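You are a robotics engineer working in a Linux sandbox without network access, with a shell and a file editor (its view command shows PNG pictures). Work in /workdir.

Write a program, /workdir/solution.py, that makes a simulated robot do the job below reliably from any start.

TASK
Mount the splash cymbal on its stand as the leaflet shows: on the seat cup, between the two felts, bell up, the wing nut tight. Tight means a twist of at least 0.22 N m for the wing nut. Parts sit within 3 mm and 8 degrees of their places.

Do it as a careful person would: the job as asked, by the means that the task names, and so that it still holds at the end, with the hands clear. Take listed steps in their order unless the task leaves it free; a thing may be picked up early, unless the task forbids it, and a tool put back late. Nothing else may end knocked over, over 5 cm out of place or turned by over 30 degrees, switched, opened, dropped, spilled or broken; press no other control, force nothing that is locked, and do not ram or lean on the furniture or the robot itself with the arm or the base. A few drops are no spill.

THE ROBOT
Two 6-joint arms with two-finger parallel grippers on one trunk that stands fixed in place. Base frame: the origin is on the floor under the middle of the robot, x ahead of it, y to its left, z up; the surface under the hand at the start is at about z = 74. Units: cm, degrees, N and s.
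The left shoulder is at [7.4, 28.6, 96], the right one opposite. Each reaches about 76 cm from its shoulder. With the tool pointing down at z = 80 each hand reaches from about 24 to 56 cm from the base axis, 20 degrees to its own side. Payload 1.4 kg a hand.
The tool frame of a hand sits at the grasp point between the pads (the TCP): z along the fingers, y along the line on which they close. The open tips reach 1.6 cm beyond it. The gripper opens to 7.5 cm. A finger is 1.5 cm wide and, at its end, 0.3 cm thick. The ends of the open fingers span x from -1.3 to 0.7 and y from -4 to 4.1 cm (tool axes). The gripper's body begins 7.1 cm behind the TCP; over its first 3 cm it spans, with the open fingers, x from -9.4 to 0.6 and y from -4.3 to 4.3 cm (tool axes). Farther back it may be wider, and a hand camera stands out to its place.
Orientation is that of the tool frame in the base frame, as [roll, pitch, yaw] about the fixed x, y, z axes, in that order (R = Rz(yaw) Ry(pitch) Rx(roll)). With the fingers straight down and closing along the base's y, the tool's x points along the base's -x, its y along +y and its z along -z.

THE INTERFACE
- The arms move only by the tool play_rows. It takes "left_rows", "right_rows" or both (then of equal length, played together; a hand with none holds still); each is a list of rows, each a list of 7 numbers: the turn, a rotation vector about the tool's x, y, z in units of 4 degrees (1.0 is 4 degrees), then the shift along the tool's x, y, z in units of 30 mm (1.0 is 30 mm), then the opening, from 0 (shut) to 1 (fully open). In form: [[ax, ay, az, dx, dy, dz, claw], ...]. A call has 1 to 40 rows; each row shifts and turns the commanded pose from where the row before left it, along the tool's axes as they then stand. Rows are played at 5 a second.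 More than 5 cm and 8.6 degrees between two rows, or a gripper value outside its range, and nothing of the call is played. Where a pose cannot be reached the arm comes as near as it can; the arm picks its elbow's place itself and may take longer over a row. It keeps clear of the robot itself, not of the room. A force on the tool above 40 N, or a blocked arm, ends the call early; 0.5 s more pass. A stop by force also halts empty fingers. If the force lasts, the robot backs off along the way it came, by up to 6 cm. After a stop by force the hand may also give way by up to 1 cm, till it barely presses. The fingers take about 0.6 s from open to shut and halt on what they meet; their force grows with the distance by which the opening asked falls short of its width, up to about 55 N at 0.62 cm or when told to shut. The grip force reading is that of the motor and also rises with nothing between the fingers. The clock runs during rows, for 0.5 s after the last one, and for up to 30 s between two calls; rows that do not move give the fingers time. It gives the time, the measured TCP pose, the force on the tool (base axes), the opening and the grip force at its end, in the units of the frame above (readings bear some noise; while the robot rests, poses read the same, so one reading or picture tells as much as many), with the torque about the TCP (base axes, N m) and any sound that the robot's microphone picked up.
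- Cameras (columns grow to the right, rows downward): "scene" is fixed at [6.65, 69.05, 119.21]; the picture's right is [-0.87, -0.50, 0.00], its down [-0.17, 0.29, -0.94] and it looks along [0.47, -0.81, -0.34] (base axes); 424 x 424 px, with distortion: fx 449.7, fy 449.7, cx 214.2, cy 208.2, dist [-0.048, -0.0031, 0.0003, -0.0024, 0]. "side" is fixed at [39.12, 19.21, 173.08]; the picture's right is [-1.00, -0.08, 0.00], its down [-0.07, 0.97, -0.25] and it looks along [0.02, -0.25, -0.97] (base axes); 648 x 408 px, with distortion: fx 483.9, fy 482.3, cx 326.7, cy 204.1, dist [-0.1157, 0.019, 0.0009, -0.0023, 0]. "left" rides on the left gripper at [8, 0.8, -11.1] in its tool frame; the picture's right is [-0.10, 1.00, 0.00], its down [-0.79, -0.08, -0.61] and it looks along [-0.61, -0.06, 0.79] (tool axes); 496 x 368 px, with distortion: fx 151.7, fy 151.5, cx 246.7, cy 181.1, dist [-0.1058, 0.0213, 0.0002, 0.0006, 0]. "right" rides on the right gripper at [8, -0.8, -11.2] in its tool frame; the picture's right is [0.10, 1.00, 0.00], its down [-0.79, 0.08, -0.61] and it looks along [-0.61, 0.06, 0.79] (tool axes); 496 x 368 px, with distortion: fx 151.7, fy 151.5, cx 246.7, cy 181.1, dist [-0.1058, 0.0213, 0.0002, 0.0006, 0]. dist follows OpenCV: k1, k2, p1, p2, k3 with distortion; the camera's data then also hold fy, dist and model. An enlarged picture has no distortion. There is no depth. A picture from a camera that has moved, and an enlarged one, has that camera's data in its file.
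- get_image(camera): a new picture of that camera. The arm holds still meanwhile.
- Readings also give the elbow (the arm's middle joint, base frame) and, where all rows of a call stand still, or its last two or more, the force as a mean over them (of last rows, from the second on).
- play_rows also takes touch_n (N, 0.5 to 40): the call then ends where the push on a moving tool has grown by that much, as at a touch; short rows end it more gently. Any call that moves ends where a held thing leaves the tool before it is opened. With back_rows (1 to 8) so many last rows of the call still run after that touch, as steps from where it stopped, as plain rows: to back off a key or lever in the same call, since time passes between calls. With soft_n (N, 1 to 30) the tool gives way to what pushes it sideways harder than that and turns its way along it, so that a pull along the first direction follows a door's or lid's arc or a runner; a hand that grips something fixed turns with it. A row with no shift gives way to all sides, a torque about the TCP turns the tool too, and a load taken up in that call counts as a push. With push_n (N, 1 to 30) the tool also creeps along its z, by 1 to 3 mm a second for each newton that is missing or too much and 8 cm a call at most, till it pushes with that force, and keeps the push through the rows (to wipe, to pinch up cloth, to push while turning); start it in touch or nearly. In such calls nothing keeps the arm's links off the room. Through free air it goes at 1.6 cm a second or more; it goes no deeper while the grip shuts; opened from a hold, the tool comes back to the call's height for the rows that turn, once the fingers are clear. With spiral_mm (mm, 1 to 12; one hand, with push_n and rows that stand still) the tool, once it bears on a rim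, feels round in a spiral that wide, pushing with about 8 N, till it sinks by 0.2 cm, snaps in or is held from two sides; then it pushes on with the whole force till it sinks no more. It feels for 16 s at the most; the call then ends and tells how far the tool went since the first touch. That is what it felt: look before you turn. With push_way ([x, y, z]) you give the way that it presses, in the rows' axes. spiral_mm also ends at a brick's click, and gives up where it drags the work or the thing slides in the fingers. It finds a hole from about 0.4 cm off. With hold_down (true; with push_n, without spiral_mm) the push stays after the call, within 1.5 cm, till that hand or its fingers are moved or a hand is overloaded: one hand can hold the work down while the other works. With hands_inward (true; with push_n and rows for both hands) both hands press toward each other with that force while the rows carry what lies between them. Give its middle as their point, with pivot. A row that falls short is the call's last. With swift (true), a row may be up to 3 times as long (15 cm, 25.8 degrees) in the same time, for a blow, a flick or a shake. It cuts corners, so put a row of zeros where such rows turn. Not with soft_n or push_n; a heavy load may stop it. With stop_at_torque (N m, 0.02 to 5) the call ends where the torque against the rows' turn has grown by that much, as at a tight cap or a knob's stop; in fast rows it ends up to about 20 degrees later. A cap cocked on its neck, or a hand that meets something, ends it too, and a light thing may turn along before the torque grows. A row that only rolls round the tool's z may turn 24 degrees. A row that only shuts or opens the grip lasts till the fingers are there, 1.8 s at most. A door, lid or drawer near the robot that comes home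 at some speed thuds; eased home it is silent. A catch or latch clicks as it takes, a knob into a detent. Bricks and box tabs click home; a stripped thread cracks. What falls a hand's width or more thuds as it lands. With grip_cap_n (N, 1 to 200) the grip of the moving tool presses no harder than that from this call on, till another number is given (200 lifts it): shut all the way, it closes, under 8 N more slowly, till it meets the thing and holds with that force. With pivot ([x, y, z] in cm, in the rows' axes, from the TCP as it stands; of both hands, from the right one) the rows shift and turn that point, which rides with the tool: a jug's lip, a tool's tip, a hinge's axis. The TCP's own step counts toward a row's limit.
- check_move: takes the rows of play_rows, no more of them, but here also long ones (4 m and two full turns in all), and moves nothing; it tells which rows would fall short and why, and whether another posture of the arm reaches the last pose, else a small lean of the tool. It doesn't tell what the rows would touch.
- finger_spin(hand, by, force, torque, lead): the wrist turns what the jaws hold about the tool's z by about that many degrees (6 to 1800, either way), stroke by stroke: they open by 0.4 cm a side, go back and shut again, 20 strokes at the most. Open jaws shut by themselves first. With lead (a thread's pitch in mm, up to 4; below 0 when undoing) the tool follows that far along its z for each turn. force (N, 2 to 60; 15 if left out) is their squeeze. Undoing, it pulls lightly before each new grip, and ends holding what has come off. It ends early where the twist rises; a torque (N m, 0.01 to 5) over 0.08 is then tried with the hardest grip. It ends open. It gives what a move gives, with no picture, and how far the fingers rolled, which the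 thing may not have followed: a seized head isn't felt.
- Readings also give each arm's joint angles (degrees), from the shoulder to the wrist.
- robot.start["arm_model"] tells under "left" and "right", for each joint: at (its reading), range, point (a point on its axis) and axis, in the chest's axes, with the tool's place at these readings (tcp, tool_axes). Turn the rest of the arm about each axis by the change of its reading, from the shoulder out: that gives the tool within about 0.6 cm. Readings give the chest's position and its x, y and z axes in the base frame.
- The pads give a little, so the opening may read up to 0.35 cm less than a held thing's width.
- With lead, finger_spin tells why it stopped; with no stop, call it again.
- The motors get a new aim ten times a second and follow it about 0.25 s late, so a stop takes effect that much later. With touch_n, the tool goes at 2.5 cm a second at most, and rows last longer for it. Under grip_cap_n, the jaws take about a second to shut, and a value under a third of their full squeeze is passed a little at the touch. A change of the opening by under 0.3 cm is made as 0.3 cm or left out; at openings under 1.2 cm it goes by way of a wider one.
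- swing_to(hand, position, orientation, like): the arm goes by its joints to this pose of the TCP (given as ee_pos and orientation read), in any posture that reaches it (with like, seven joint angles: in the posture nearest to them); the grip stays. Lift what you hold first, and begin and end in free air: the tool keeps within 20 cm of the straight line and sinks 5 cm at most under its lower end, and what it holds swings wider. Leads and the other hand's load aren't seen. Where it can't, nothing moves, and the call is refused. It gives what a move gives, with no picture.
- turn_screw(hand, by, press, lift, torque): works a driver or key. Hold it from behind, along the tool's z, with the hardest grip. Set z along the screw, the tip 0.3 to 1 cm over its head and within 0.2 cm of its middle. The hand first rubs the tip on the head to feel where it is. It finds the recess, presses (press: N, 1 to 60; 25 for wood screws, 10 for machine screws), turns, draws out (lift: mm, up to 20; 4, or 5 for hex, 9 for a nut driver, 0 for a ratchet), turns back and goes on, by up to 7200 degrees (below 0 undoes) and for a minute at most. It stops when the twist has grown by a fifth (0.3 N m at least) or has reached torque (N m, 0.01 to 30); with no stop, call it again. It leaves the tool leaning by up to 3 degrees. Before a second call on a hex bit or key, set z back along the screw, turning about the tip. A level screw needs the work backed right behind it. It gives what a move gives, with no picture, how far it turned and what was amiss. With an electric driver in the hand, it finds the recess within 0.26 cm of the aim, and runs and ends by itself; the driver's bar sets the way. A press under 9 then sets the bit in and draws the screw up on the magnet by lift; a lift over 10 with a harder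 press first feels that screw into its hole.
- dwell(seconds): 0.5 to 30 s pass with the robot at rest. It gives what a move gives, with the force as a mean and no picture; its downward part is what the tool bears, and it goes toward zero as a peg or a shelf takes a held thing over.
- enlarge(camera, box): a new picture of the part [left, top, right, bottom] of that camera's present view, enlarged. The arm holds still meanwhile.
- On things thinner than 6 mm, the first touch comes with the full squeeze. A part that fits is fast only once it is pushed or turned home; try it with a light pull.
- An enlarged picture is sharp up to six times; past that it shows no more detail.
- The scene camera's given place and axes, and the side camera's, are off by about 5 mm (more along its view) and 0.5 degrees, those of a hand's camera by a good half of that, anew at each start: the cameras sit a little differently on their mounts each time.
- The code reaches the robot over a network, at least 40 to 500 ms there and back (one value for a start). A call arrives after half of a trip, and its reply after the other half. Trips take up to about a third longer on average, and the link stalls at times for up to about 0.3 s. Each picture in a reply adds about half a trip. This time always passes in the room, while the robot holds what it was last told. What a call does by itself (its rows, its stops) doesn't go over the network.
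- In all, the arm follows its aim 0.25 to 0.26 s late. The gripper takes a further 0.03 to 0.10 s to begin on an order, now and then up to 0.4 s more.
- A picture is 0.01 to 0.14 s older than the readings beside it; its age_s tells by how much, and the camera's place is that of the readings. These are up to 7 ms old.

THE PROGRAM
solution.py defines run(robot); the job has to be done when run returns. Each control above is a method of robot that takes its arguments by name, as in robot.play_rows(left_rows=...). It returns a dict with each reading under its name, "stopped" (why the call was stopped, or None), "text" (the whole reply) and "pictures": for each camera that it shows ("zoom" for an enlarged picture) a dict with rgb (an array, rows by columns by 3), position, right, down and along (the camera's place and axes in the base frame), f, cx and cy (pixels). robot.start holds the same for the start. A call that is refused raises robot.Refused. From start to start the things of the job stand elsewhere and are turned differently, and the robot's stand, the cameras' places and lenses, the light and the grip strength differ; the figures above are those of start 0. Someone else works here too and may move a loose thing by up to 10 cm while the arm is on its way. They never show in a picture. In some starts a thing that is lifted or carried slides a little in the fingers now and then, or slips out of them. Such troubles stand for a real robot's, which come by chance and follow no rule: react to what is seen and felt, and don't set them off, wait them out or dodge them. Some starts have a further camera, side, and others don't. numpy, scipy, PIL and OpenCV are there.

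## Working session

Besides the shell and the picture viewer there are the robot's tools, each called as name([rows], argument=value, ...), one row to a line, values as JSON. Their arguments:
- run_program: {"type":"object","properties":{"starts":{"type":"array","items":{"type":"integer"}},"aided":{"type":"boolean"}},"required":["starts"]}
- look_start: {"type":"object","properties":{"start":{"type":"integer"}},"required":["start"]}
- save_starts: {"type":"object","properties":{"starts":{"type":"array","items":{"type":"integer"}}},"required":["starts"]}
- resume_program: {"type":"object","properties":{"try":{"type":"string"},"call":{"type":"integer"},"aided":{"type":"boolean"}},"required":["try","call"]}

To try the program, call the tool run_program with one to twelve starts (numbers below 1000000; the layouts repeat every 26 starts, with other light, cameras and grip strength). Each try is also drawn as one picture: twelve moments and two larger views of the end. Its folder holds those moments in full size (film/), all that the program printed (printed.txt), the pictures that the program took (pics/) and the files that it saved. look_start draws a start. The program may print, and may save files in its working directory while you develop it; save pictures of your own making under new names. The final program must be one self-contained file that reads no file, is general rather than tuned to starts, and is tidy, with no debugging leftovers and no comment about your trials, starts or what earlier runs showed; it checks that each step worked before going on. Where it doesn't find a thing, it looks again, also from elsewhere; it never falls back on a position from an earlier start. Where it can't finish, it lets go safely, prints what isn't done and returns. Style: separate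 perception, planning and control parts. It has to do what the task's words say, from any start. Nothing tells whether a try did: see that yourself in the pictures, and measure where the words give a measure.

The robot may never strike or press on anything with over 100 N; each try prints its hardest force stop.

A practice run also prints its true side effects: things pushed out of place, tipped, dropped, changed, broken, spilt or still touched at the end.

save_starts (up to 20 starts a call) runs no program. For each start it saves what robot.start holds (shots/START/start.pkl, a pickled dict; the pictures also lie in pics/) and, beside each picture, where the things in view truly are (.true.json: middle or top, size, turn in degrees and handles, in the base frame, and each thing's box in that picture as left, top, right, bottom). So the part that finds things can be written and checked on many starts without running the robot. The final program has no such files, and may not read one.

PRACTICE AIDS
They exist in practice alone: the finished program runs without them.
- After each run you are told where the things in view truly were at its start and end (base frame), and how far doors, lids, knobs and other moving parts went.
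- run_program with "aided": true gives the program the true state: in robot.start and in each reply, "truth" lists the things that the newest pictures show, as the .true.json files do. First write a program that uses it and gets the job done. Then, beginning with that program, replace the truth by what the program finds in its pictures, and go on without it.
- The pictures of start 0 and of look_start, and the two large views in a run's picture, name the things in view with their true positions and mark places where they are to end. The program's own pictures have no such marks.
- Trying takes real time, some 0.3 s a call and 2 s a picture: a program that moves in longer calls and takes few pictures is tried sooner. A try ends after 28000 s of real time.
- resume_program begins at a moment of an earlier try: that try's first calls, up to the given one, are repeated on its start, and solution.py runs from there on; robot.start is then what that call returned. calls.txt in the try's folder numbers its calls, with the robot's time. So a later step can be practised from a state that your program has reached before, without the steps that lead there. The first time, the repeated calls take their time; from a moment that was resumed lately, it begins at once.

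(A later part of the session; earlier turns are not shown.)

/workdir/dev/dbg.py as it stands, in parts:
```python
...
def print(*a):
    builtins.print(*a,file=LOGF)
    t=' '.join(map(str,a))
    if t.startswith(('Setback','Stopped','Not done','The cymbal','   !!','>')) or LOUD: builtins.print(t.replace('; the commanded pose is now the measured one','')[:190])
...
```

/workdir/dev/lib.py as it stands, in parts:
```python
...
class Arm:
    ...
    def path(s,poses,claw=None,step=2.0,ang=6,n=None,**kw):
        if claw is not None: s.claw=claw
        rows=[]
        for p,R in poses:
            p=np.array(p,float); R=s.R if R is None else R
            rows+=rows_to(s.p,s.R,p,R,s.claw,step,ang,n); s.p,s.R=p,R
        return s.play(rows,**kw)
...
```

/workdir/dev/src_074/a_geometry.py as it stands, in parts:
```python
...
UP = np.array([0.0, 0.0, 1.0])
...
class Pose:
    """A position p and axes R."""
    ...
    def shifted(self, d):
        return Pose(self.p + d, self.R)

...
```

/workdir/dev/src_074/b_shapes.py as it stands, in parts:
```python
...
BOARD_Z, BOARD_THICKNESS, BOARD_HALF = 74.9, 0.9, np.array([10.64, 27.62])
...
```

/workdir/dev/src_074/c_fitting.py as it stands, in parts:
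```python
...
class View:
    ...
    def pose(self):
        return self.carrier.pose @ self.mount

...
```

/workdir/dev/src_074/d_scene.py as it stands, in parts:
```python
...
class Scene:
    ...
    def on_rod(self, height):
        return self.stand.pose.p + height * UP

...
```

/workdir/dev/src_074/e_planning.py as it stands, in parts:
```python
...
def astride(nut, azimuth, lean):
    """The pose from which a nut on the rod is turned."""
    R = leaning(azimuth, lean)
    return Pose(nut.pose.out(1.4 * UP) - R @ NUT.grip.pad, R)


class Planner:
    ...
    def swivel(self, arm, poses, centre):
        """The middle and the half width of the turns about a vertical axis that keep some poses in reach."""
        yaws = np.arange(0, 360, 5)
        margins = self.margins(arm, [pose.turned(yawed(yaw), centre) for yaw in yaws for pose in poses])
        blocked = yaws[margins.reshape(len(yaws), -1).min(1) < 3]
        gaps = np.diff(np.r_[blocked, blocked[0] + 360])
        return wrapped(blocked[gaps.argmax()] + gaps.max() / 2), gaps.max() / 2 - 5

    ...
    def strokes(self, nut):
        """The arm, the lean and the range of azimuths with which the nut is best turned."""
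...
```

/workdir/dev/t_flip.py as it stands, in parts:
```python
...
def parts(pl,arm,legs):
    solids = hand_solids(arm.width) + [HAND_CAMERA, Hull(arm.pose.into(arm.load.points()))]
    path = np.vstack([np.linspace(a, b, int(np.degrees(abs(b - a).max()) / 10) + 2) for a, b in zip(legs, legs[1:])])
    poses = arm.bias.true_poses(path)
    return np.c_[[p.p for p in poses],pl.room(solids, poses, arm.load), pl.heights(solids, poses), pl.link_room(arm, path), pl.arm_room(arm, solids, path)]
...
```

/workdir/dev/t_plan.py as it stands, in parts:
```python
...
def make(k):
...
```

run_program(starts=[13,14,15,16,17,18,19,20,21,22,23,24])

```text
start 13: the program ran to its end; ended at 1498 s after 993 calls; force stops 0; side effects: none; picture: runs/074_start13/film.png
truly, at the start (base frame, cm): seat cup middle [35.5, -10.5, 76.7], turned -90.0 degrees; cymbal felt middle [45.8, -9.1, 75.5], turned -80.0 degrees; splash cymbal middle [40.0, 20.0, 80.4], turned -90.0 degrees; cymbal felt middle [44.0, -19.0, 75.5], turned -90.0 degrees; wing nut middle [34.2, -18.4, 75.8], turned -24.0 degrees; cymbal stand middle [40.0, 2.0, 83.3], turned -90.0 degrees; grey parts board middle [40.0, 2.0, 77.8], turned -90.0 degrees; leaflet middle [69.9, -4.0, 87.3], turned -106.0 degrees
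truly, at the end (base frame, cm): seat cup middle [40.1, 2.2, 88.9], turned -80.0 degrees; cymbal felt middle [40.2, 2.2, 88.6], turned -62.0 degrees; splash cymbal middle [40.2, 2.2, 88.7], turned -117.0 degrees; cymbal felt middle [40.2, 2.2, 90.0], turned -27.0 degrees; wing nut middle [40.0, 2.2, 91.9], turned -122.0 degrees; label feeder middle [40.6, 69.0, 77.7], turned -90.0 degrees; cymbal stand middle [40.0, 2.2, 83.3], turned -91.0 degrees; grey parts board middle [40.0, 2.1, 77.8], turned -90.0 degrees
Setback: the felt left the fingers.
Setback: the wing nut left the fingers.
Setback: the wing nut left the fingers.
Setback: the wing nut left the fingers.
The cymbal is mounted.

start 14: the program ran to its end; ended at 821 s after 602 calls; force stops 0; side effects: none; picture: runs/074_start14/film.png
truly, at the start (base frame, cm): seat cup middle [40.5, -15.5, 76.7], turned -90.0 degrees; cymbal felt middle [49.2, -14.1, 75.5], turned -76.0 degrees; splash cymbal middle [45.0, 15.0, 80.4], turned -90.0 degrees; cymbal felt middle [49.0, -24.0, 75.5], turned -90.0 degrees; wing nut middle [40.0, -24.0, 76.1], turned -65.0 degrees; cymbal stand middle [45.0, -3.0, 83.3], turned -90.0 degrees; grey parts board middle [45.0, -3.0, 77.8], turned -90.0 degrees
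truly, at the end (base frame, cm): seat cup middle [45.1, -3.1, 88.9], turned -78.0 degrees; cymbal felt middle [45.1, -3.1, 88.6], turned -62.0 degrees; splash cymbal middle [45.2, -3.1, 88.7], turned -106.0 degrees; cymbal felt middle [45.2, -3.1, 90.0], turned -68.0 degrees; wing nut middle [45.0, -3.1, 91.9], turned -43.0 degrees; address label middle [41.3, 64.0, 81.5], turned -90.0 degrees; label feeder middle [45.6, 64.0, 77.7], turned -90.0 degrees; cymbal stand middle [45.0, -3.1, 83.3], turned -91.0 degrees
The cymbal is mounted.

start 15: the program ran to its end; ended at 1047 s after 729 calls; force stops 0; side effects: none; picture: runs/074_start15/film.png
truly, at the start (base frame, cm): seat cup middle [44.1, -6.9, 76.7], turned -27.0 degrees; cymbal felt middle [55.0, -5.5, 75.5], turned -90.0 degrees; splash cymbal middle [50.0, 25.0, 80.4], turned -90.0 degrees; cymbal felt middle [54.0, -14.0, 75.5], turned -90.0 degrees; wing nut middle [45.0, -14.0, 76.1], turned -65.0 degrees; cymbal stand middle [50.0, 7.0, 83.3], turned -90.0 degrees; grey parts board middle [50.0, 7.0, 77.8], turned -90.0 degrees
truly, at the end (base frame, cm): seat cup middle [50.1, 6.9, 88.9], turned -31.0 degrees; cymbal felt middle [50.1, 6.9, 88.6], turned -76.0 degrees; splash cymbal middle [50.1, 6.8, 88.7], turned -103.0 degrees; cymbal felt middle [50.1, 6.8, 90.0], turned -71.0 degrees; wing nut middle [50.0, 6.9, 91.9], turned -37.0 degrees; cymbal stand middle [50.0, 6.9, 83.3], turned -91.0 degrees; grey parts board middle [50.0, 7.0, 77.8], turned -90.0 degrees
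Setback: the felt left the fingers.
The cymbal is mounted.

start 16: the program ran to its end; ended at 8872 s after 4286 calls; force stops 0; side effects: none; picture: runs/074_start16/film.png
truly, at the start (base frame, cm): seat cup middle [45.5, -5.5, 76.7], turned -90.0 degrees; cymbal felt middle [55.0, -5.5, 75.5], turned -90.0 degrees; splash cymbal middle [50.0, 25.0, 80.4], turned -90.0 degrees; cymbal felt middle [53.9, -15.5, 75.5], turned -93.0 degrees; wing nut middle [45.0, -14.0, 76.1], turned -65.0 degrees; cymbal stand middle [50.0, 7.0, 83.3], turned -90.0 degrees; grey parts board middle [50.0, 7.0, 77.8], turned -90.0 degrees
truly, at the end (base frame, cm): seat cup middle [50.5, 6.0, 88.9], turned -53.0 degrees; cymbal felt middle [50.5, 5.9, 88.6], turned -59.0 degrees; splash cymbal middle [50.5, 5.9, 88.7], turned -81.0 degrees; cymbal felt middle [50.5, 5.9, 90.0], turned -62.0 degrees; wing nut middle [50.5, 6.0, 91.9], turned -50.0 degrees; cymbal stand middle [50.5, 6.0, 83.3], turned -69.0 degrees; grey parts board middle [50.5, 7.2, 77.8], turned -90.0 degrees
Setback: the wing nut does not get tight.
Setback: the wing nut does not get tight.
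Setback: the wing nut does not get tight.
Setback: the wing nut does not get tight.
Setback: the wing nut does not get tight.
Setback: the wing nut does not get tight.
Setback: the wing nut does not get tight.
Setback: the wing nut does not get tight.
Setback: the wing nut does not get tight.
Stopped: too many setbacks.
Not done: the wing nut is not tight.

start 17: the program ran to its end; ended at 1194 s after 694 calls; force stops 0; side effects: none; picture: runs/074_start17/film.png
truly, at the start (base frame, cm): seat cup middle [39.7, -11.2, 76.7], turned -41.0 degrees; cymbal felt middle [50.0, -10.5, 75.5], turned -90.0 degrees; splash cymbal middle [45.0, 20.0, 80.4], turned -90.0 degrees; cymbal felt middle [49.0, -19.0, 75.5], turned -90.0 degrees; wing nut middle [42.2, -19.4, 75.8], turned -4.0 degrees; cymbal stand middle [45.0, 2.0, 83.3], turned -90.0 degrees; grey parts board middle [45.0, 2.0, 77.8], turned -90.0 degrees
truly, at the end (base frame, cm): seat cup middle [45.0, 2.0, 88.9], turned -31.0 degrees; cymbal felt middle [45.0, 1.9, 88.6], turned -75.0 degrees; splash cymbal middle [45.1, 2.0, 88.7], turned -100.0 degrees; cymbal felt middle [45.0, 1.9, 90.0], turned -63.0 degrees; wing nut middle [45.0, 2.0, 91.9], turned 142.0 degrees; address label middle [41.3, 69.0, 81.5], turned -90.0 degrees; label feeder middle [45.6, 69.0, 77.7], turned -90.0 degrees; cymbal stand middle [45.0, 2.0, 83.3], turned -92.0 degrees
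Setback: the wing nut is not where it was.
Setback: the wing nut is not where it was.
The cymbal is mounted.

start 18: the program ran to its end; ended at 1310 s after 823 calls; force stops 0; side effects: none; picture: runs/074_start18/film.png
truly, at the start (base frame, cm): seat cup middle [40.5, -15.5, 76.7], turned -90.0 degrees; cymbal felt middle [48.5, -14.2, 75.5], turned -128.0 degrees; splash cymbal middle [45.0, 15.0, 80.4], turned -90.0 degrees; cymbal felt middle [47.9, -23.1, 75.5], turned 115.0 degrees; wing nut middle [42.3, -24.6, 75.8], turned -112.0 degrees; cymbal stand middle [45.0, -3.0, 83.3], turned -90.0 degrees; grey parts board middle [45.0, -3.0, 77.8], turned -90.0 degrees
truly, at the end (base frame, cm): seat cup middle [45.1, -3.0, 88.9], turned -78.0 degrees; cymbal felt middle [45.1, -3.0, 88.6], turned 105.0 degrees; splash cymbal middle [45.2, -3.0, 88.7], turned -99.0 degrees; cymbal felt middle [45.1, -2.9, 90.0], turned 144.0 degrees; wing nut middle [45.1, -3.0, 91.9], turned 136.0 degrees; address label middle [41.3, 64.0, 81.5], turned -90.0 degrees; label feeder middle [45.6, 64.0, 77.7], turned -90.0 degrees; cymbal stand middle [45.1, -3.0, 83.3], turned -91.0 degrees
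Setback: the felt left the fingers.
Setback: the wing nut left the fingers.
Setback: the wing nut left the fingers.
The cymbal is mounted.

start 19: the program ran to its end; ended at 972 s after 684 calls; force stops 0; side effects: none; picture: runs/074_start19/film.png
truly, at the start (base frame, cm): seat cup middle [37.6, -10.8, 76.7], turned -62.0 degrees; cymbal felt middle [45.0, -10.5, 75.5], turned -90.0 degrees; splash cymbal middle [40.0, 20.0, 80.4], turned -90.0 degrees; cymbal felt middle [44.0, -19.0, 75.5], turned -90.0 degrees; wing nut middle [36.9, -20.5, 75.8], turned 116.0 degrees; cymbal stand middle [40.0, 2.0, 83.3], turned -90.0 degrees; grey parts board middle [40.0, 2.0, 77.8], turned -90.0 degrees
truly, at the end (base frame, cm): seat cup middle [40.1, 2.0, 88.9], turned -53.0 degrees; cymbal felt middle [40.1, 2.0, 88.6], turned -78.0 degrees; splash cymbal middle [40.2, 2.0, 88.7], turned -106.0 degrees; cymbal felt middle [40.2, 2.0, 90.0], turned -66.0 degrees; wing nut middle [40.1, 2.0, 91.9], turned 142.0 degrees; address label middle [36.3, 69.0, 81.5], turned -90.0 degrees; label feeder middle [40.6, 69.0, 77.7], turned -90.0 degrees; cymbal stand middle [40.1, 2.0, 83.3], turned -91.0 degrees; grey parts board middle [40.0, 2.0, 77.8], turned -90.0 degrees
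The cymbal is mounted.

start 20: the program ran to its end; ended at 934 s after 630 calls; force stops 0; side effects: none; picture: runs/074_start20/film.png
truly, at the start (base frame, cm): seat cup middle [45.6, 1.1, 76.7], turned -52.0 degrees; cymbal felt middle [55.0, -0.5, 75.5], turned -90.0 degrees; splash cymbal middle [50.0, 30.0, 80.4], turned -90.0 degrees; cymbal felt middle [54.0, -9.0, 75.5], turned -90.0 degrees; wing nut middle [45.0, -9.0, 76.1], turned -65.0 degrees; cymbal stand middle [50.0, 12.0, 83.3], turned -90.0 degrees; grey parts board middle [50.0, 12.0, 77.8], turned -90.0 degrees
truly, at the end (base frame, cm): seat cup middle [50.1, 11.9, 88.9], turned -38.0 degrees; cymbal felt middle [50.1, 11.9, 88.6], turned -60.0 degrees; splash cymbal middle [50.2, 11.8, 88.7], turned -109.0 degrees; cymbal felt middle [50.2, 11.8, 90.0], turned -73.0 degrees; wing nut middle [50.0, 11.9, 91.9], turned -97.0 degrees; cymbal stand middle [50.0, 11.9, 83.3], turned -91.0 degrees; grey parts board middle [50.0, 12.0, 77.8], turned -90.0 degrees
Setback: the left arm has no clear way.
Setback: the left arm has no clear way.
The cymbal is mounted.

start 21: the program ran to its end; ended at 4940 s after 2666 calls; force stops 0; side effects: none; picture: runs/074_start21/film.png
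truly, at the start (base frame, cm): seat cup middle [40.5, -10.5, 76.7], turned -90.0 degrees; cymbal felt middle [49.2, -12.3, 75.5], turned 93.0 degrees; splash cymbal middle [45.0, 20.0, 80.4], turned -90.0 degrees; cymbal felt middle [49.0, -19.0, 75.5], turned -90.0 degrees; wing nut middle [42.7, -19.1, 75.8], turned 114.0 degrees; cymbal stand middle [45.0, 2.0, 83.3], turned -90.0 degrees; grey parts board middle [45.0, 2.0, 77.8], turned -90.0 degrees
truly, at the end (base frame, cm): seat cup middle [45.1, 2.0, 88.9], turned -83.0 degrees; cymbal felt middle [45.0, 1.9, 88.6], turned 82.0 degrees; splash cymbal middle [45.1, 1.9, 88.7], turned -106.0 degrees; cymbal felt middle [45.0, 1.9, 90.0], turned -68.0 degrees; wing nut middle [45.0, 2.0, 91.9], turned 114.0 degrees; address label middle [41.3, 69.0, 81.5], turned -90.0 degrees; label feeder middle [45.6, 69.0, 77.7], turned -90.0 degrees; cymbal stand middle [45.0, 2.0, 83.3], turned -95.0 degrees
Setback: the wing nut does not get tight.
Setback: the wing nut does not get tight.
Setback: the wing nut does not get tight.
Setback: the wing nut does not get tight.
Setback: the wing nut does not get tight.
The cymbal is mounted.

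start 22: the program ran to its end; ended at 1195 s after 743 calls; force stops 0; side effects: none; picture: runs/074_start22/film.png
truly, at the start (base frame, cm): seat cup middle [41.9, -14.0, 76.7], turned -52.0 degrees; cymbal felt middle [50.0, -15.5, 75.5], turned -90.0 degrees; splash cymbal middle [45.0, 15.0, 80.4], turned -90.0 degrees; cymbal felt middle [49.0, -24.0, 75.5], turned -90.0 degrees; wing nut middle [42.5, -25.3, 75.8], turned 61.0 degrees; cymbal stand middle [45.0, -3.0, 83.3], turned -90.0 degrees; grey parts board middle [45.0, -3.0, 77.8], turned -90.0 degrees
truly, at the end (base frame, cm): seat cup middle [45.1, -3.0, 88.9], turned -30.0 degrees; cymbal felt middle [45.1, -3.1, 88.6], turned -68.0 degrees; splash cymbal middle [45.1, -3.0, 88.7], turned -103.0 degrees; cymbal felt middle [45.1, -3.1, 90.0], turned -66.0 degrees; wing nut middle [45.1, -3.1, 91.9], turned -45.0 degrees; address label middle [41.3, 64.0, 81.5], turned -90.0 degrees; label feeder middle [45.6, 64.0, 77.7], turned -90.0 degrees; cymbal stand middle [45.1, -3.1, 83.3], turned -91.0 degrees
Setback: the seat cup left the fingers.
Setback: the felt left the fingers.
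Setback: the felt left the fingers.
Setback: the wing nut is not where it was.
Setback: the wing nut left the fingers.
The cymbal is mounted.

start 23: the program ran to its end; ended at 1122 s after 617 calls; force stops 0; side effects: none; picture: runs/074_start23/film.png
truly, at the start (base frame, cm): seat cup middle [35.5, -20.5, 76.7], turned -90.0 degrees; cymbal felt middle [45.0, -20.5, 75.5], turned -90.0 degrees; splash cymbal middle [40.0, 10.0, 80.4], turned -90.0 degrees; cymbal felt middle [44.0, -29.0, 75.5], turned -90.0 degrees; wing nut middle [35.0, -29.0, 76.1], turned -65.0 degrees; cymbal stand middle [40.0, -8.0, 83.3], turned -90.0 degrees; grey parts board middle [40.0, -8.0, 77.8], turned -90.0 degrees
truly, at the end (base frame, cm): seat cup middle [40.1, -8.1, 88.9], turned -127.0 degrees; cymbal felt middle [40.1, -8.1, 88.6], turned -71.0 degrees; splash cymbal middle [40.2, -8.2, 88.7], turned -105.0 degrees; cymbal felt middle [40.1, -8.2, 90.0], turned -54.0 degrees; wing nut middle [40.0, -8.1, 91.9], turned -36.0 degrees; address label middle [36.3, 59.0, 81.5], turned -90.0 degrees; label feeder middle [40.6, 59.0, 77.7], turned -90.0 degrees; cymbal stand middle [40.0, -8.1, 83.3], turned -92.0 degrees; grey parts board middle [40.0, -8.0, 77.8], turned -90.0 degrees
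The cymbal is mounted.

start 24: the program ran to its end; ended at 917 s after 653 calls; force stops 0; side effects: none; picture: runs/074_start24/film.png
truly, at the start (base frame, cm): seat cup middle [44.2, -20.8, 76.7], turned -116.0 degrees; cymbal felt middle [55.0, -20.5, 75.5], turned -90.0 degrees; splash cymbal middle [50.0, 10.0, 80.4], turned -90.0 degrees; cymbal felt middle [53.0, -28.3, 75.5], turned -173.0 degrees; wing nut middle [44.4, -28.2, 75.8], turned 152.0 degrees; cymbal stand middle [50.0, -8.0, 83.3], turned -90.0 degrees; grey parts board middle [50.0, -8.0, 77.8], turned -90.0 degrees
truly, at the end (base frame, cm): seat cup middle [50.2, -7.9, 88.9], turned -112.0 degrees; cymbal felt middle [50.2, -7.9, 88.6], turned -97.0 degrees; splash cymbal middle [50.3, -8.0, 88.7], turned -65.0 degrees; cymbal felt middle [50.2, -8.0, 90.0], turned -152.0 degrees; wing nut middle [50.1, -8.0, 91.9], turned 130.0 degrees; address label middle [46.3, 59.0, 81.5], turned -90.0 degrees; label feeder middle [50.6, 59.0, 77.7], turned -90.0 degrees; cymbal stand middle [50.1, -8.0, 83.3], turned -91.0 degrees; grey parts board middle [50.0, -8.0, 77.8], turned -90.0 degrees
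The cymbal is mounted.
```

```bash
cd /workdir; ls runs/074_start16 runs/074_start16/pics | head -20; wc -l runs/074_start16/calls.txt; sed -n '600,700p' runs/074_start16/calls.txt | cut -c1-220
```

```text
runs/074_start16:
calls.txt
film
film.png
pics
printed.txt
solution.py

runs/074_start16/pics:
000_left.json
000_left.png
000_right.json
000_right.png
000_scene.json
000_scene.png
000_side.json
000_side.png
004_right.json
004_right.png
005_left.json
4286 runs/074_start16/calls.txt
600 934.1 s play_rows
601 934.4 s get_image
602 934.9 s enlarge
603 937.0 s play_rows
604 938.6 s play_rows
605 940.3 s play_rows
606 941.9 s play_rows
607 943.5 s play_rows
608 945.1 s play_rows
609 946.7 s play_rows
610 948.3 s play_rows
611 949.9 s play_rows
612 951.5 s play_rows
613 953.1 s play_rows
614 954.7 s play_rows
615 959.4 s play_rows
616 959.6 s get_image
617 960.1 s enlarge
618 962.2 s play_rows
619 963.6 s play_rows
620 965.2 s play_rows
621 966.9 s play_rows
622 968.5 s play_rows
623 970.1 s play_rows
624 971.7 s play_rows
625 973.3 s play_rows
626 974.9 s play_rows
627 976.5 s play_rows
628 978.1 s play_rows
629 979.8 s play_rows
630 981.1 s play_rows
631 985.7 s play_rows
632 986.0 s get_image
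633 986.5 s enlarge
634 988.6 s play_rows
635 990.2 s play_rows
636 992.1 s play_rows
637 993.7 s play_rows
638 995.3 s play_rows
639 997.1 s play_rows
640 998.7 s play_rows
641 1000.3 s play_rows
642 1001.9 s play_rows
643 1003.5 s play_rows
644 1005.1 s play_rows
645 1006.6 s play_rows
646 1011.3 s play_rows
647 1011.5 s get_image
648 1012.0 s enlarge
649 1019.3 s play_rows
650 1020.9 s play_rows
651 1022.5 s play_rows
652 1024.0 s play_rows
653 1025.7 s play_rows
654 1027.3 s play_rows
655 1028.8 s play_rows
656 1033.4 s play_rows
657 1033.7 s get_image
658 1034.2 s enlarge
659 1041.3 s play_rows
660 1042.7 s play_rows
661 1044.3 s play_rows
662 1045.9 s play_rows
663 1047.5 s play_rows
664 1049.1 s play_rows
665 1050.6 s play_rows
666 1052.2 s play_rows
667 1057.0 s play_rows
668 1057.3 s get_image
669 1057.8 s enlarge
670 1064.9 s play_rows
671 1066.5 s play_rows
672 1068.2 s play_rows
673 1069.8 s play_rows
674 1071.4 s play_rows
675 1073.0 s play_rows
676 1074.6 s play_rows
677 1079.3 s play_rows
678 1079.6 s get_image
679 1080.1 s enlarge
680 1087.3 s play_rows
681 1088.9 s play_rows
682 1090.6 s play_rows
683 1092.2 s play_rows
684 1093.8 s play_rows
685 1095.5 s play_rows
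686 1097.0 s play_rows
687 1101.6 s play_rows
688 1101.9 s get_image
689 1102.4 s enlarge
690 1109.7 s play_rows
691 1111.1 s play_rows
692 1112.8 s play_rows
693 1114.7 s play_rows
694 1116.2 s play_rows
695 1117.8 s play_rows
696 1119.4 s play_rows
697 1121.1 s play_rows
698 1125.9 s play_rows
699 1126.1 s get_image
700 1126.6 s enlarge
```

View /workdir/runs/074_start16/film.png

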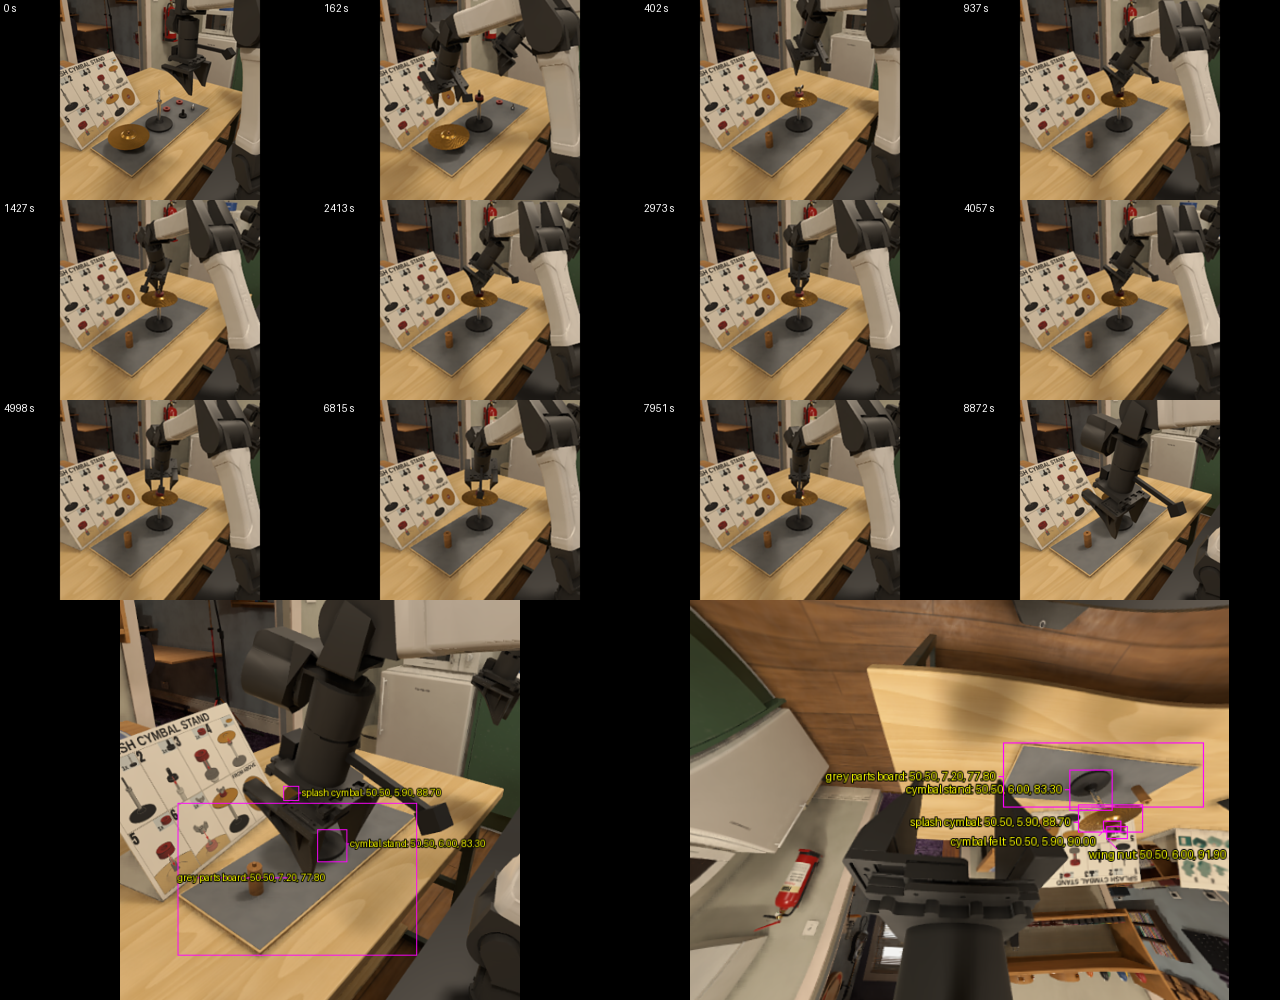

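```bash
cd /workdir && python3 - <<'E'
import cv2,glob,numpy as np,os
fs=[f for f in sorted(glob.glob('runs/074_start16/pics/*zoom.png'),key=lambda f:int(os.path.basename(f).split('_')[0])) if 570<=int(os.path.basename(f).split('_')[0])<=730]
print([os.path.basename(f) for f in fs])
ims=[]
for f in fs[:12]:
    im=cv2.imread(f); im=cv2.resize(im,(496,368)); cv2.putText(im,os.path.basename(f)[:4],(5,25),0,.8,(0,255,0),2); ims.append(im)
cv2.imwrite('/tmp/a.png',np.vstack([np.hstack(ims[i:i+4]) for i in (0,4,8)]))
E
grep -n -B3 -A3 -i 'heard\|stopped' runs/074_start16/calls.txt | head -30
```

```text
['580_zoom.png', '595_zoom.png', '611_zoom.png', '626_zoom.png', '642_zoom.png', '657_zoom.png', '673_zoom.png', '689_zoom.png', '705_zoom.png', '715_zoom.png', '727_zoom.png']Traceback (most recent call last):
  File "<stdin>", line 7, in <module>
    return _nx.concatenate(arrs, 0, dtype=dtype, casting=casting)
           ~~~~~~~~~~~~~~~^^^^^^^^^^^^^^^^^^^^^^^^^^^^^^^^^^^^^^^
ValueError: all the input array dimensions except for the concatenation axis must match exactly, but along dimension 1, the array at index 0 has size 1984 and the array at index 2 has size 1488
```

View /tmp/a.png

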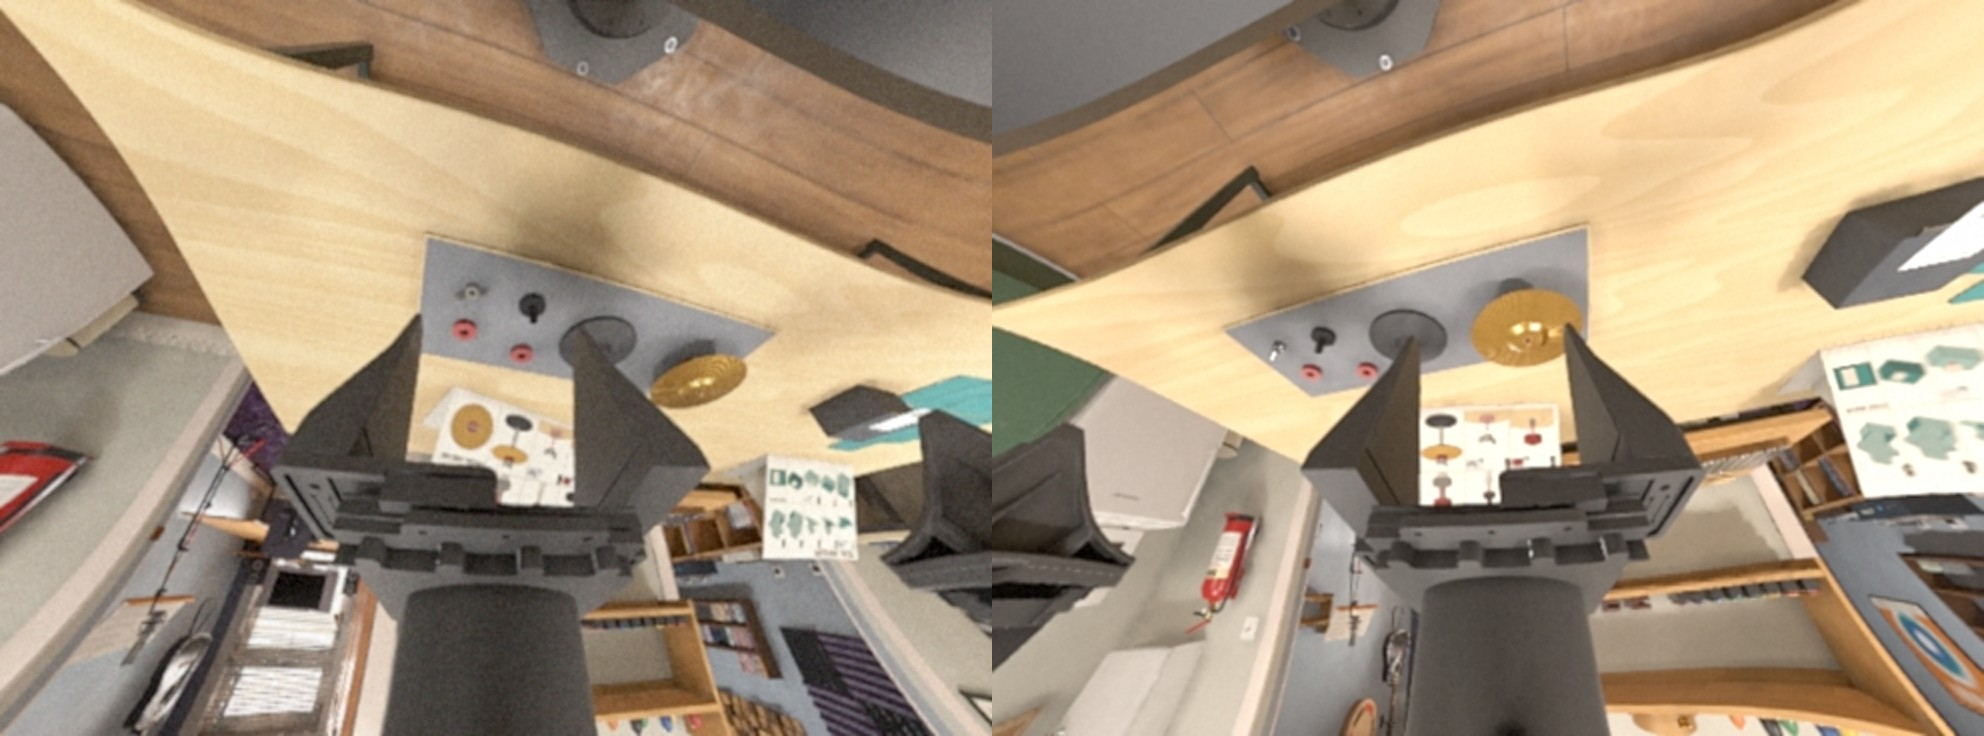

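```bash
cd /workdir && python3 - <<'E'
import cv2,glob,numpy as np,os
fs=[f for f in sorted(glob.glob('runs/074_start16/pics/*zoom.png'),key=lambda f:int(os.path.basename(f).split('_')[0])) if 600<=int(os.path.basename(f).split('_')[0])<=800]
print([os.path.basename(f) for f in fs])
ims=[]
for f in fs[:12]:
    im=cv2.imread(f); im=cv2.resize(im,(440,326)); cv2.putText(im,os.path.basename(f)[:4],(5,25),0,.8,(0,255,0),2); ims.append(im)
cv2.imwrite('/tmp/a.png',np.vstack([np.hstack(ims[i:i+4]) for i in (0,4,8)]))
E
```

```text
['611_zoom.png', '626_zoom.png', '642_zoom.png', '657_zoom.png', '673_zoom.png', '689_zoom.png', '705_zoom.png', '715_zoom.png', '727_zoom.png', '737_zoom.png', '748_zoom.png', '759_zoom.png', '770_zoom.png', '782_zoom.png', '793_zoom.png']
```

View /tmp/a.png

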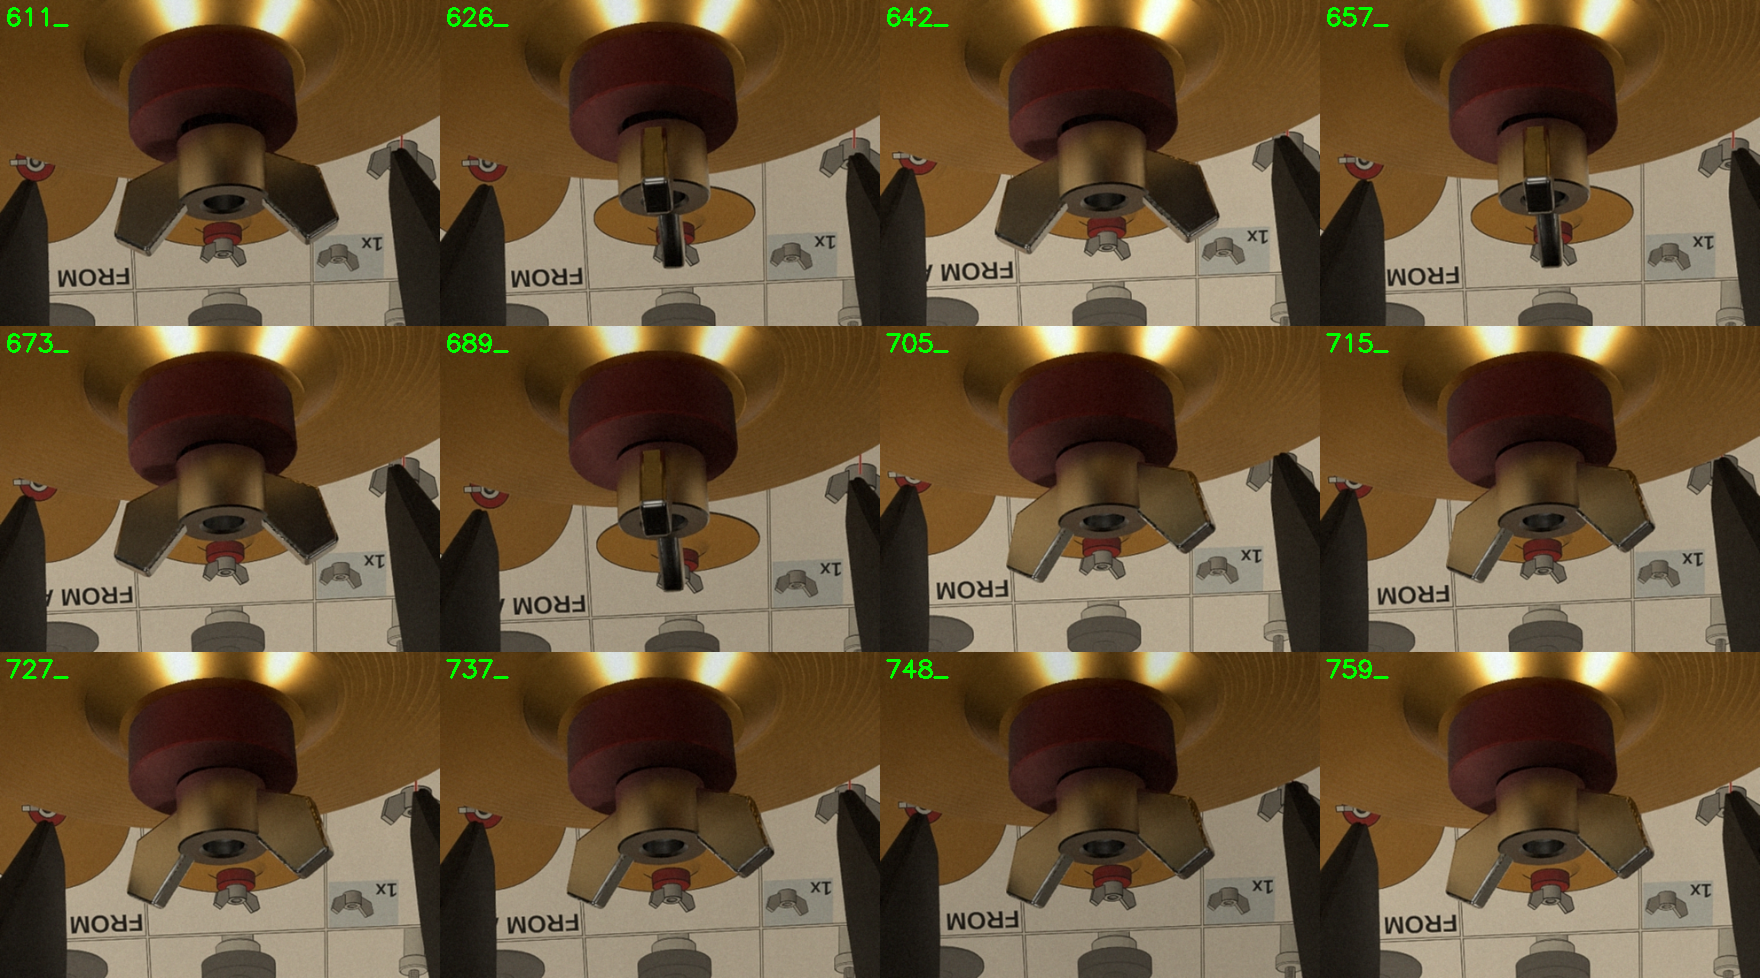

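```bash
cd /workdir && cat dev/t_plan.py | head -60; ls shots | head -30
```

```text
import sys,json,glob,pickle,time; sys.path.insert(0,'/workdir/dev')
from core2 import *
np.set_printoptions(precision=1,suppress=True,linewidth=170)
class Rb: pass
def setq(a,q):
    a.q=q; a.bias.advance(q); a.place_hand(a.bias.true_poses(q)[0])
def setw(a,w): a.reply=dict(a.reply); a.reply[a.side+'_width']=w; a.hand.solids=hand_solids(w)
def make(k):
    r=Rb(); r.start=pickle.load(open(f'/workdir/shots/{k}/start.pkl','rb')); job=Job(r); sc=job.scene
    T={}
    for f in glob.glob(f'/workdir/shots/{k}/pics/*.true.json'):
        d=json.load(open(f)); d=d['things'] if isinstance(d,dict) else d
        for t in d:
            if not any(np.allclose(t['centre'],u['centre'],atol=.3) for u in T.setdefault(t['name'],[])): T[t['name']].append(t)
    S=np.array([*T['cymbal stand'][0]['centre'][:2],BOARD_Z]); sc.board.pose=Pose(S); sc.stand.pose=Pose(S); sc.stand.known=True
    fe=sorted(T['cymbal felt'],key=lambda t:length(np.array(t['centre'][:2])-S[:2]))
    for p,t in zip(sc.parts,[T['seat cup'][0],fe[0],T['splash cymbal'][0],fe[1],T['wing nut'][0]]):
        p.pose=Pose([*t['centre'][:2],BOARD_Z+(PEG_HEIGHT if p.kind is CYMBAL else 0)],yawed(t['yaw'])); p.known=True; p.origin=p.pose.p
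    sc.note(sc.cymbal)
    for a in job.arms: setq(a,a.joints_for([Pose([30,18*a.sign,99],leaning(-10*a.sign,18))])[0][0])
    return job
def go(job,a,P):
    t=time.time(); r=job.planner.route(a,P); c=job.planner.crowding(a,np.array([a.q,*r])) if r else 0
    if r: setq(a,r[-1])
    return f'[{len(r)} c{c:.1f} {time.time()-t:.1f}s]'
def al(P): return f'az {bearing(P.R[:,2]):.0f} lean {np.degrees(np.arccos(-P.R[2,2])):.0f}'
if __name__=='__main__':
  for k in map(int,sys.argv[1:]):
    job=make(k); sc=job.scene; pl=job.planner; print('start',k,sc.stand.pose.p,[pl.margins(a,[pl.post(a),pl.rest(a)]) for a in job.arms],len(list(pl.viewpoints(sc.stand))))
    for p in sc.parts:
      try:
        t=time.time(); a,P=pl.cheapest(pl.takings(p),'none'); t=time.time()-t; o=sc.other(a); s=go(job,o,pl.rest(o) if pl.across(a,p.hold) else pl.post(o)); setw(a,p.grip.opening); s+=go(job,a,way_in(p,P)[0])
        m=pl.margins(a,[P])[0]; room=pl.room(hand_solids(p.grip.opening)+[HAND_CAMERA],way_in(p,P),p).min()
        setq(a,a.joints_for([P])[0][0]); a.load=p; p.pose=p.gripped(a.pose); setw(a,sum(p.grip.widths)/2); setq(a,a.joints_for([P.shifted(5*UP)])[0][0])
        H,half=pl.threading(a,p,a.pose,p.pose); s+=go(job,a,H); s+=go(job,o,pl.post(o)); s+=f' gap {pl.arm_room(a,hand_solids(a.width)+[HAND_CAMERA,Hull(a.pose.into(p.points()))],a.q[None])[0]:.1f}'
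        print(f'   {p.kind.name:9s}',a.side,al(P),f'm {m:.0f} room {room:.1f} {t:.1f}s ->',al(H),half,s)
        setq(a,a.joints_for([job.holding(a,-p.grip.depth)])[0][0]); a.unload(); p.pose=Pose(sc.on_rod(p.seat),p.pose.R); p.mounted=True; setw(a,p.grip.opening); setq(a,a.joints_for([way_in(p,a.pose)[0]])[0][0])
      except Setback as e: print('   FAIL',p.kind.name,e); a.load=None
    p.pose=Pose(sc.on_rod(16.6)); a,*r=pl.strokes(p); print('   strokes',a.side,r,go(job,sc.other(a),pl.rest(sc.other(a))),go(job,a,astride(p,r[1]+45,r[0]).shifted(2.5*UP)))
0
1
10
11
12
2
3
4
5
6
7
8
9
```

```bash
cd /workdir && cat > dev/t_swivel.py <<'E'
import sys; sys.path.insert(0,'/workdir/dev')
from t_plan import *
job=make(0); sc=job.scene; pl=job.planner
for x in (40,45,50):
  for y in (-13,-8,-3,2,7,12):
    S=np.array([x,y,BOARD_Z]); sc.board.pose=Pose(S); sc.stand.pose=Pose(S); sc.peg.pose=Pose(S+[0,18,0])
    for p in sc.parts: p.pose=Pose(sc.on_rod(p.seat)); p.mounted=True
    nut=sc.parts[-1]; nut.pose=Pose(sc.on_rod(16.6)); s=''
    for a in job.arms:
        s+=' |'+a.side[0]
        for lean in (26,33,40,47):
            P=astride(nut,0,lean); m,h=pl.swivel(a,[P.shifted(up*UP) for up in (-1.2,1.8)],nut.pose.p); s+=f' {m-h:4.0f}..{m+h:4.0f}({h:3.0f})'
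    a,*r=pl.strokes(nut)
    print(x,f'{y:3d}',s,a.side[0],r)
E
python3 dev/t_swivel.py
```

```text
40 -13  |r  -70.. 125( 98)  -65.. 120( 92)  -60.. 115( 88)  -60.. 110( 85) |l    5..   0( -2)  -90.. -10( 40) -105..   0( 52) -110..  10( 60) r [33, np.float64(-17.5), np.float64(82.5)]
40  -8  |r  -60.. 125( 92)  -55.. 120( 88)  -55.. 120( 88)  -50.. 115( 82) |l -100..   5( 52) -110..  15( 62) -115..  20( 68) -120..  20( 70) r [33, np.float64(-12.5), np.float64(87.5)]
40  -3  |r  -45.. 125( 85)  -45.. 120( 82)  -45.. 120( 82)  -40.. 120( 80) |l -115..  30( 72) -120..  30( 75) -120..  30( 75) -120..  30( 75) r [33, np.float64(-7.5), np.float64(92.5)]
40   2  |r  -30.. 120( 75)  -35.. 120( 78)  -35.. 120( 78)  -35.. 120( 78) |l -125..  45( 85) -120..  45( 82) -120..  40( 80) -120..  40( 80) r [33, np.float64(-2.5), np.float64(97.5)]
40   7  |r  -10.. 105( 58)  -20.. 115( 68)  -25.. 120( 72)  -25.. 120( 72) |l -125..  55( 90) -120..  55( 88) -120..  50( 85) -115..  50( 82) l [33, np.float64(-77.5), np.float64(22.5)]
40  12  |r   35..  65( 15)    5..  95( 45)   -5.. 105( 55)  -10.. 110( 60) |l -125..  70( 98) -120..  65( 92) -115..  60( 88) -110..  55( 82) l [33, np.float64(-72.5), np.float64(27.5)]
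45 -13  |r  -65.. 110( 88)  -60.. 110( 85)  -60.. 105( 82)  -60.. 105( 82) |l    5..   0( -2)    5..   0( -2)  -85.. -10( 38)  -95..   0( 48) r [33, np.float64(-20.0), np.float64(80.0)]
45  -8  |r  -50.. 110( 80)  -50.. 110( 80)  -50.. 110( 80)  -50.. 110( 80) |l  -45.. -45(  0)  -85..   0( 42) -100..  10( 55) -105..  15( 60) r [33, np.float64(-15.0), np.float64(85.0)]
45  -3  |r  -40.. 105( 72)  -40.. 110( 75)  -40.. 110( 75)  -40.. 110( 75) |l  -90..  10( 50) -105..  25( 65) -110..  30( 70) -110..  30( 70) r [33, np.float64(-10.0), np.float64(90.0)]
45   2  |r  -20..  95( 58)  -25.. 105( 65)  -30.. 110( 70)  -30.. 110( 70) |l -105..  35( 70) -110..  40( 75) -110..  40( 75) -110..  40( 75) l [33, np.float64(-80.0), np.float64(20.0)]
45   7  |r   20..  65( 22)   -5..  90( 48)  -15.. 100( 58)  -20.. 105( 62) |l -110..  50( 80) -110..  50( 80) -110..  50( 80) -110..  50( 80) l [33, np.float64(-75.0), np.float64(25.0)]
45  12  |r    5..   0( -2)   30..  60( 15)    5..  85( 40)   -5.. 100( 52) |l -110..  60( 85) -110..  60( 85) -105..  60( 82) -105..  55( 80) l [33, np.float64(-70.0), np.float64(30.0)]
50 -13  |r  -50..  95( 72)  -55..  95( 75)  -55..  95( 75)  -55..  95( 75) |l    5..   0( -2)    5..   0( -2)    5..   0( -2)  -75.. -10( 32) r [33, np.float64(-25.0), np.float64(75.0)]
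50  -8  |r  -40..  90( 65)  -45..  95( 70)  -45.. 100( 72)  -45.. 100( 72) |l    5..   0( -2)    5..   0( -2)  -75..  -5( 35)  -90..   5( 48) r [33, np.float64(-20.0), np.float64(80.0)]
50  -3  |r  -15..  80( 48)  -30..  90( 60)  -35..  95( 65)  -35.. 100( 68) |l    5..   0( -2)  -75..   0( 38)  -90..  15( 52)  -95..  20( 58) r [33, np.float64(-15.0), np.float64(85.0)]
50   2  |r   35..  35(  0)   -5..  80( 42)  -20..  90( 55)  -25..  95( 60) |l  -75..  10( 42)  -90..  25( 58)  -95..  30( 62) -100..  35( 68) l [33, np.float64(-77.5), np.float64(22.5)]
50   7  |r    5..   0( -2)   30..  50( 10)    0..  80( 40)  -10..  90( 50) |l  -90..  35( 62)  -95..  40( 68) -100..  45( 72) -100..  45( 72) l [33, np.float64(-72.5), np.float64(27.5)]
50  12  |r    5..   0( -2)    5..   0( -2)   30..  55( 12)   10..  80( 35) |l  -95..  50( 72)  -95..  55( 75) -100..  55( 78) -100..  55( 78) l [33, np.float64(-65.0), np.float64(35.0)]
```

save_starts(starts=[13,14,15,16,17,18,19,20,21,22,23,24])

```text
shots/13: start.pkl, pics/000_scene.true.json, pics/000_right.true.json, pics/000_left.true.json, pics/000_side.true.json
shots/14: start.pkl, pics/000_scene.true.json, pics/000_right.true.json, pics/000_left.true.json, pics/000_side.true.json
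shots/15: start.pkl, pics/000_scene.true.json, pics/000_right.true.json, pics/000_left.true.json, pics/000_side.true.json
shots/16: start.pkl, pics/000_scene.true.json, pics/000_right.true.json, pics/000_left.true.json, pics/000_side.true.json
shots/17: start.pkl, pics/000_scene.true.json, pics/000_right.true.json, pics/000_left.true.json, pics/000_side.true.json
shots/18: start.pkl, pics/000_scene.true.json, pics/000_right.true.json, pics/000_left.true.json, pics/000_side.true.json
shots/19: start.pkl, pics/000_scene.true.json, pics/000_right.true.json, pics/000_left.true.json, pics/000_side.true.json
shots/20: start.pkl, pics/000_scene.true.json, pics/000_right.true.json, pics/000_left.true.json, pics/000_side.true.json
shots/21: start.pkl, pics/000_scene.true.json, pics/000_right.true.json, pics/000_left.true.json, pics/000_side.true.json
shots/22: start.pkl, pics/000_scene.true.json, pics/000_right.true.json, pics/000_left.true.json, pics/000_side.true.json
shots/23: start.pkl, pics/000_scene.true.json, pics/000_right.true.json, pics/000_left.true.json, pics/000_side.true.json
shots/24: start.pkl, pics/000_scene.true.json, pics/000_right.true.json, pics/000_left.true.json, pics/000_side.true.json
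```

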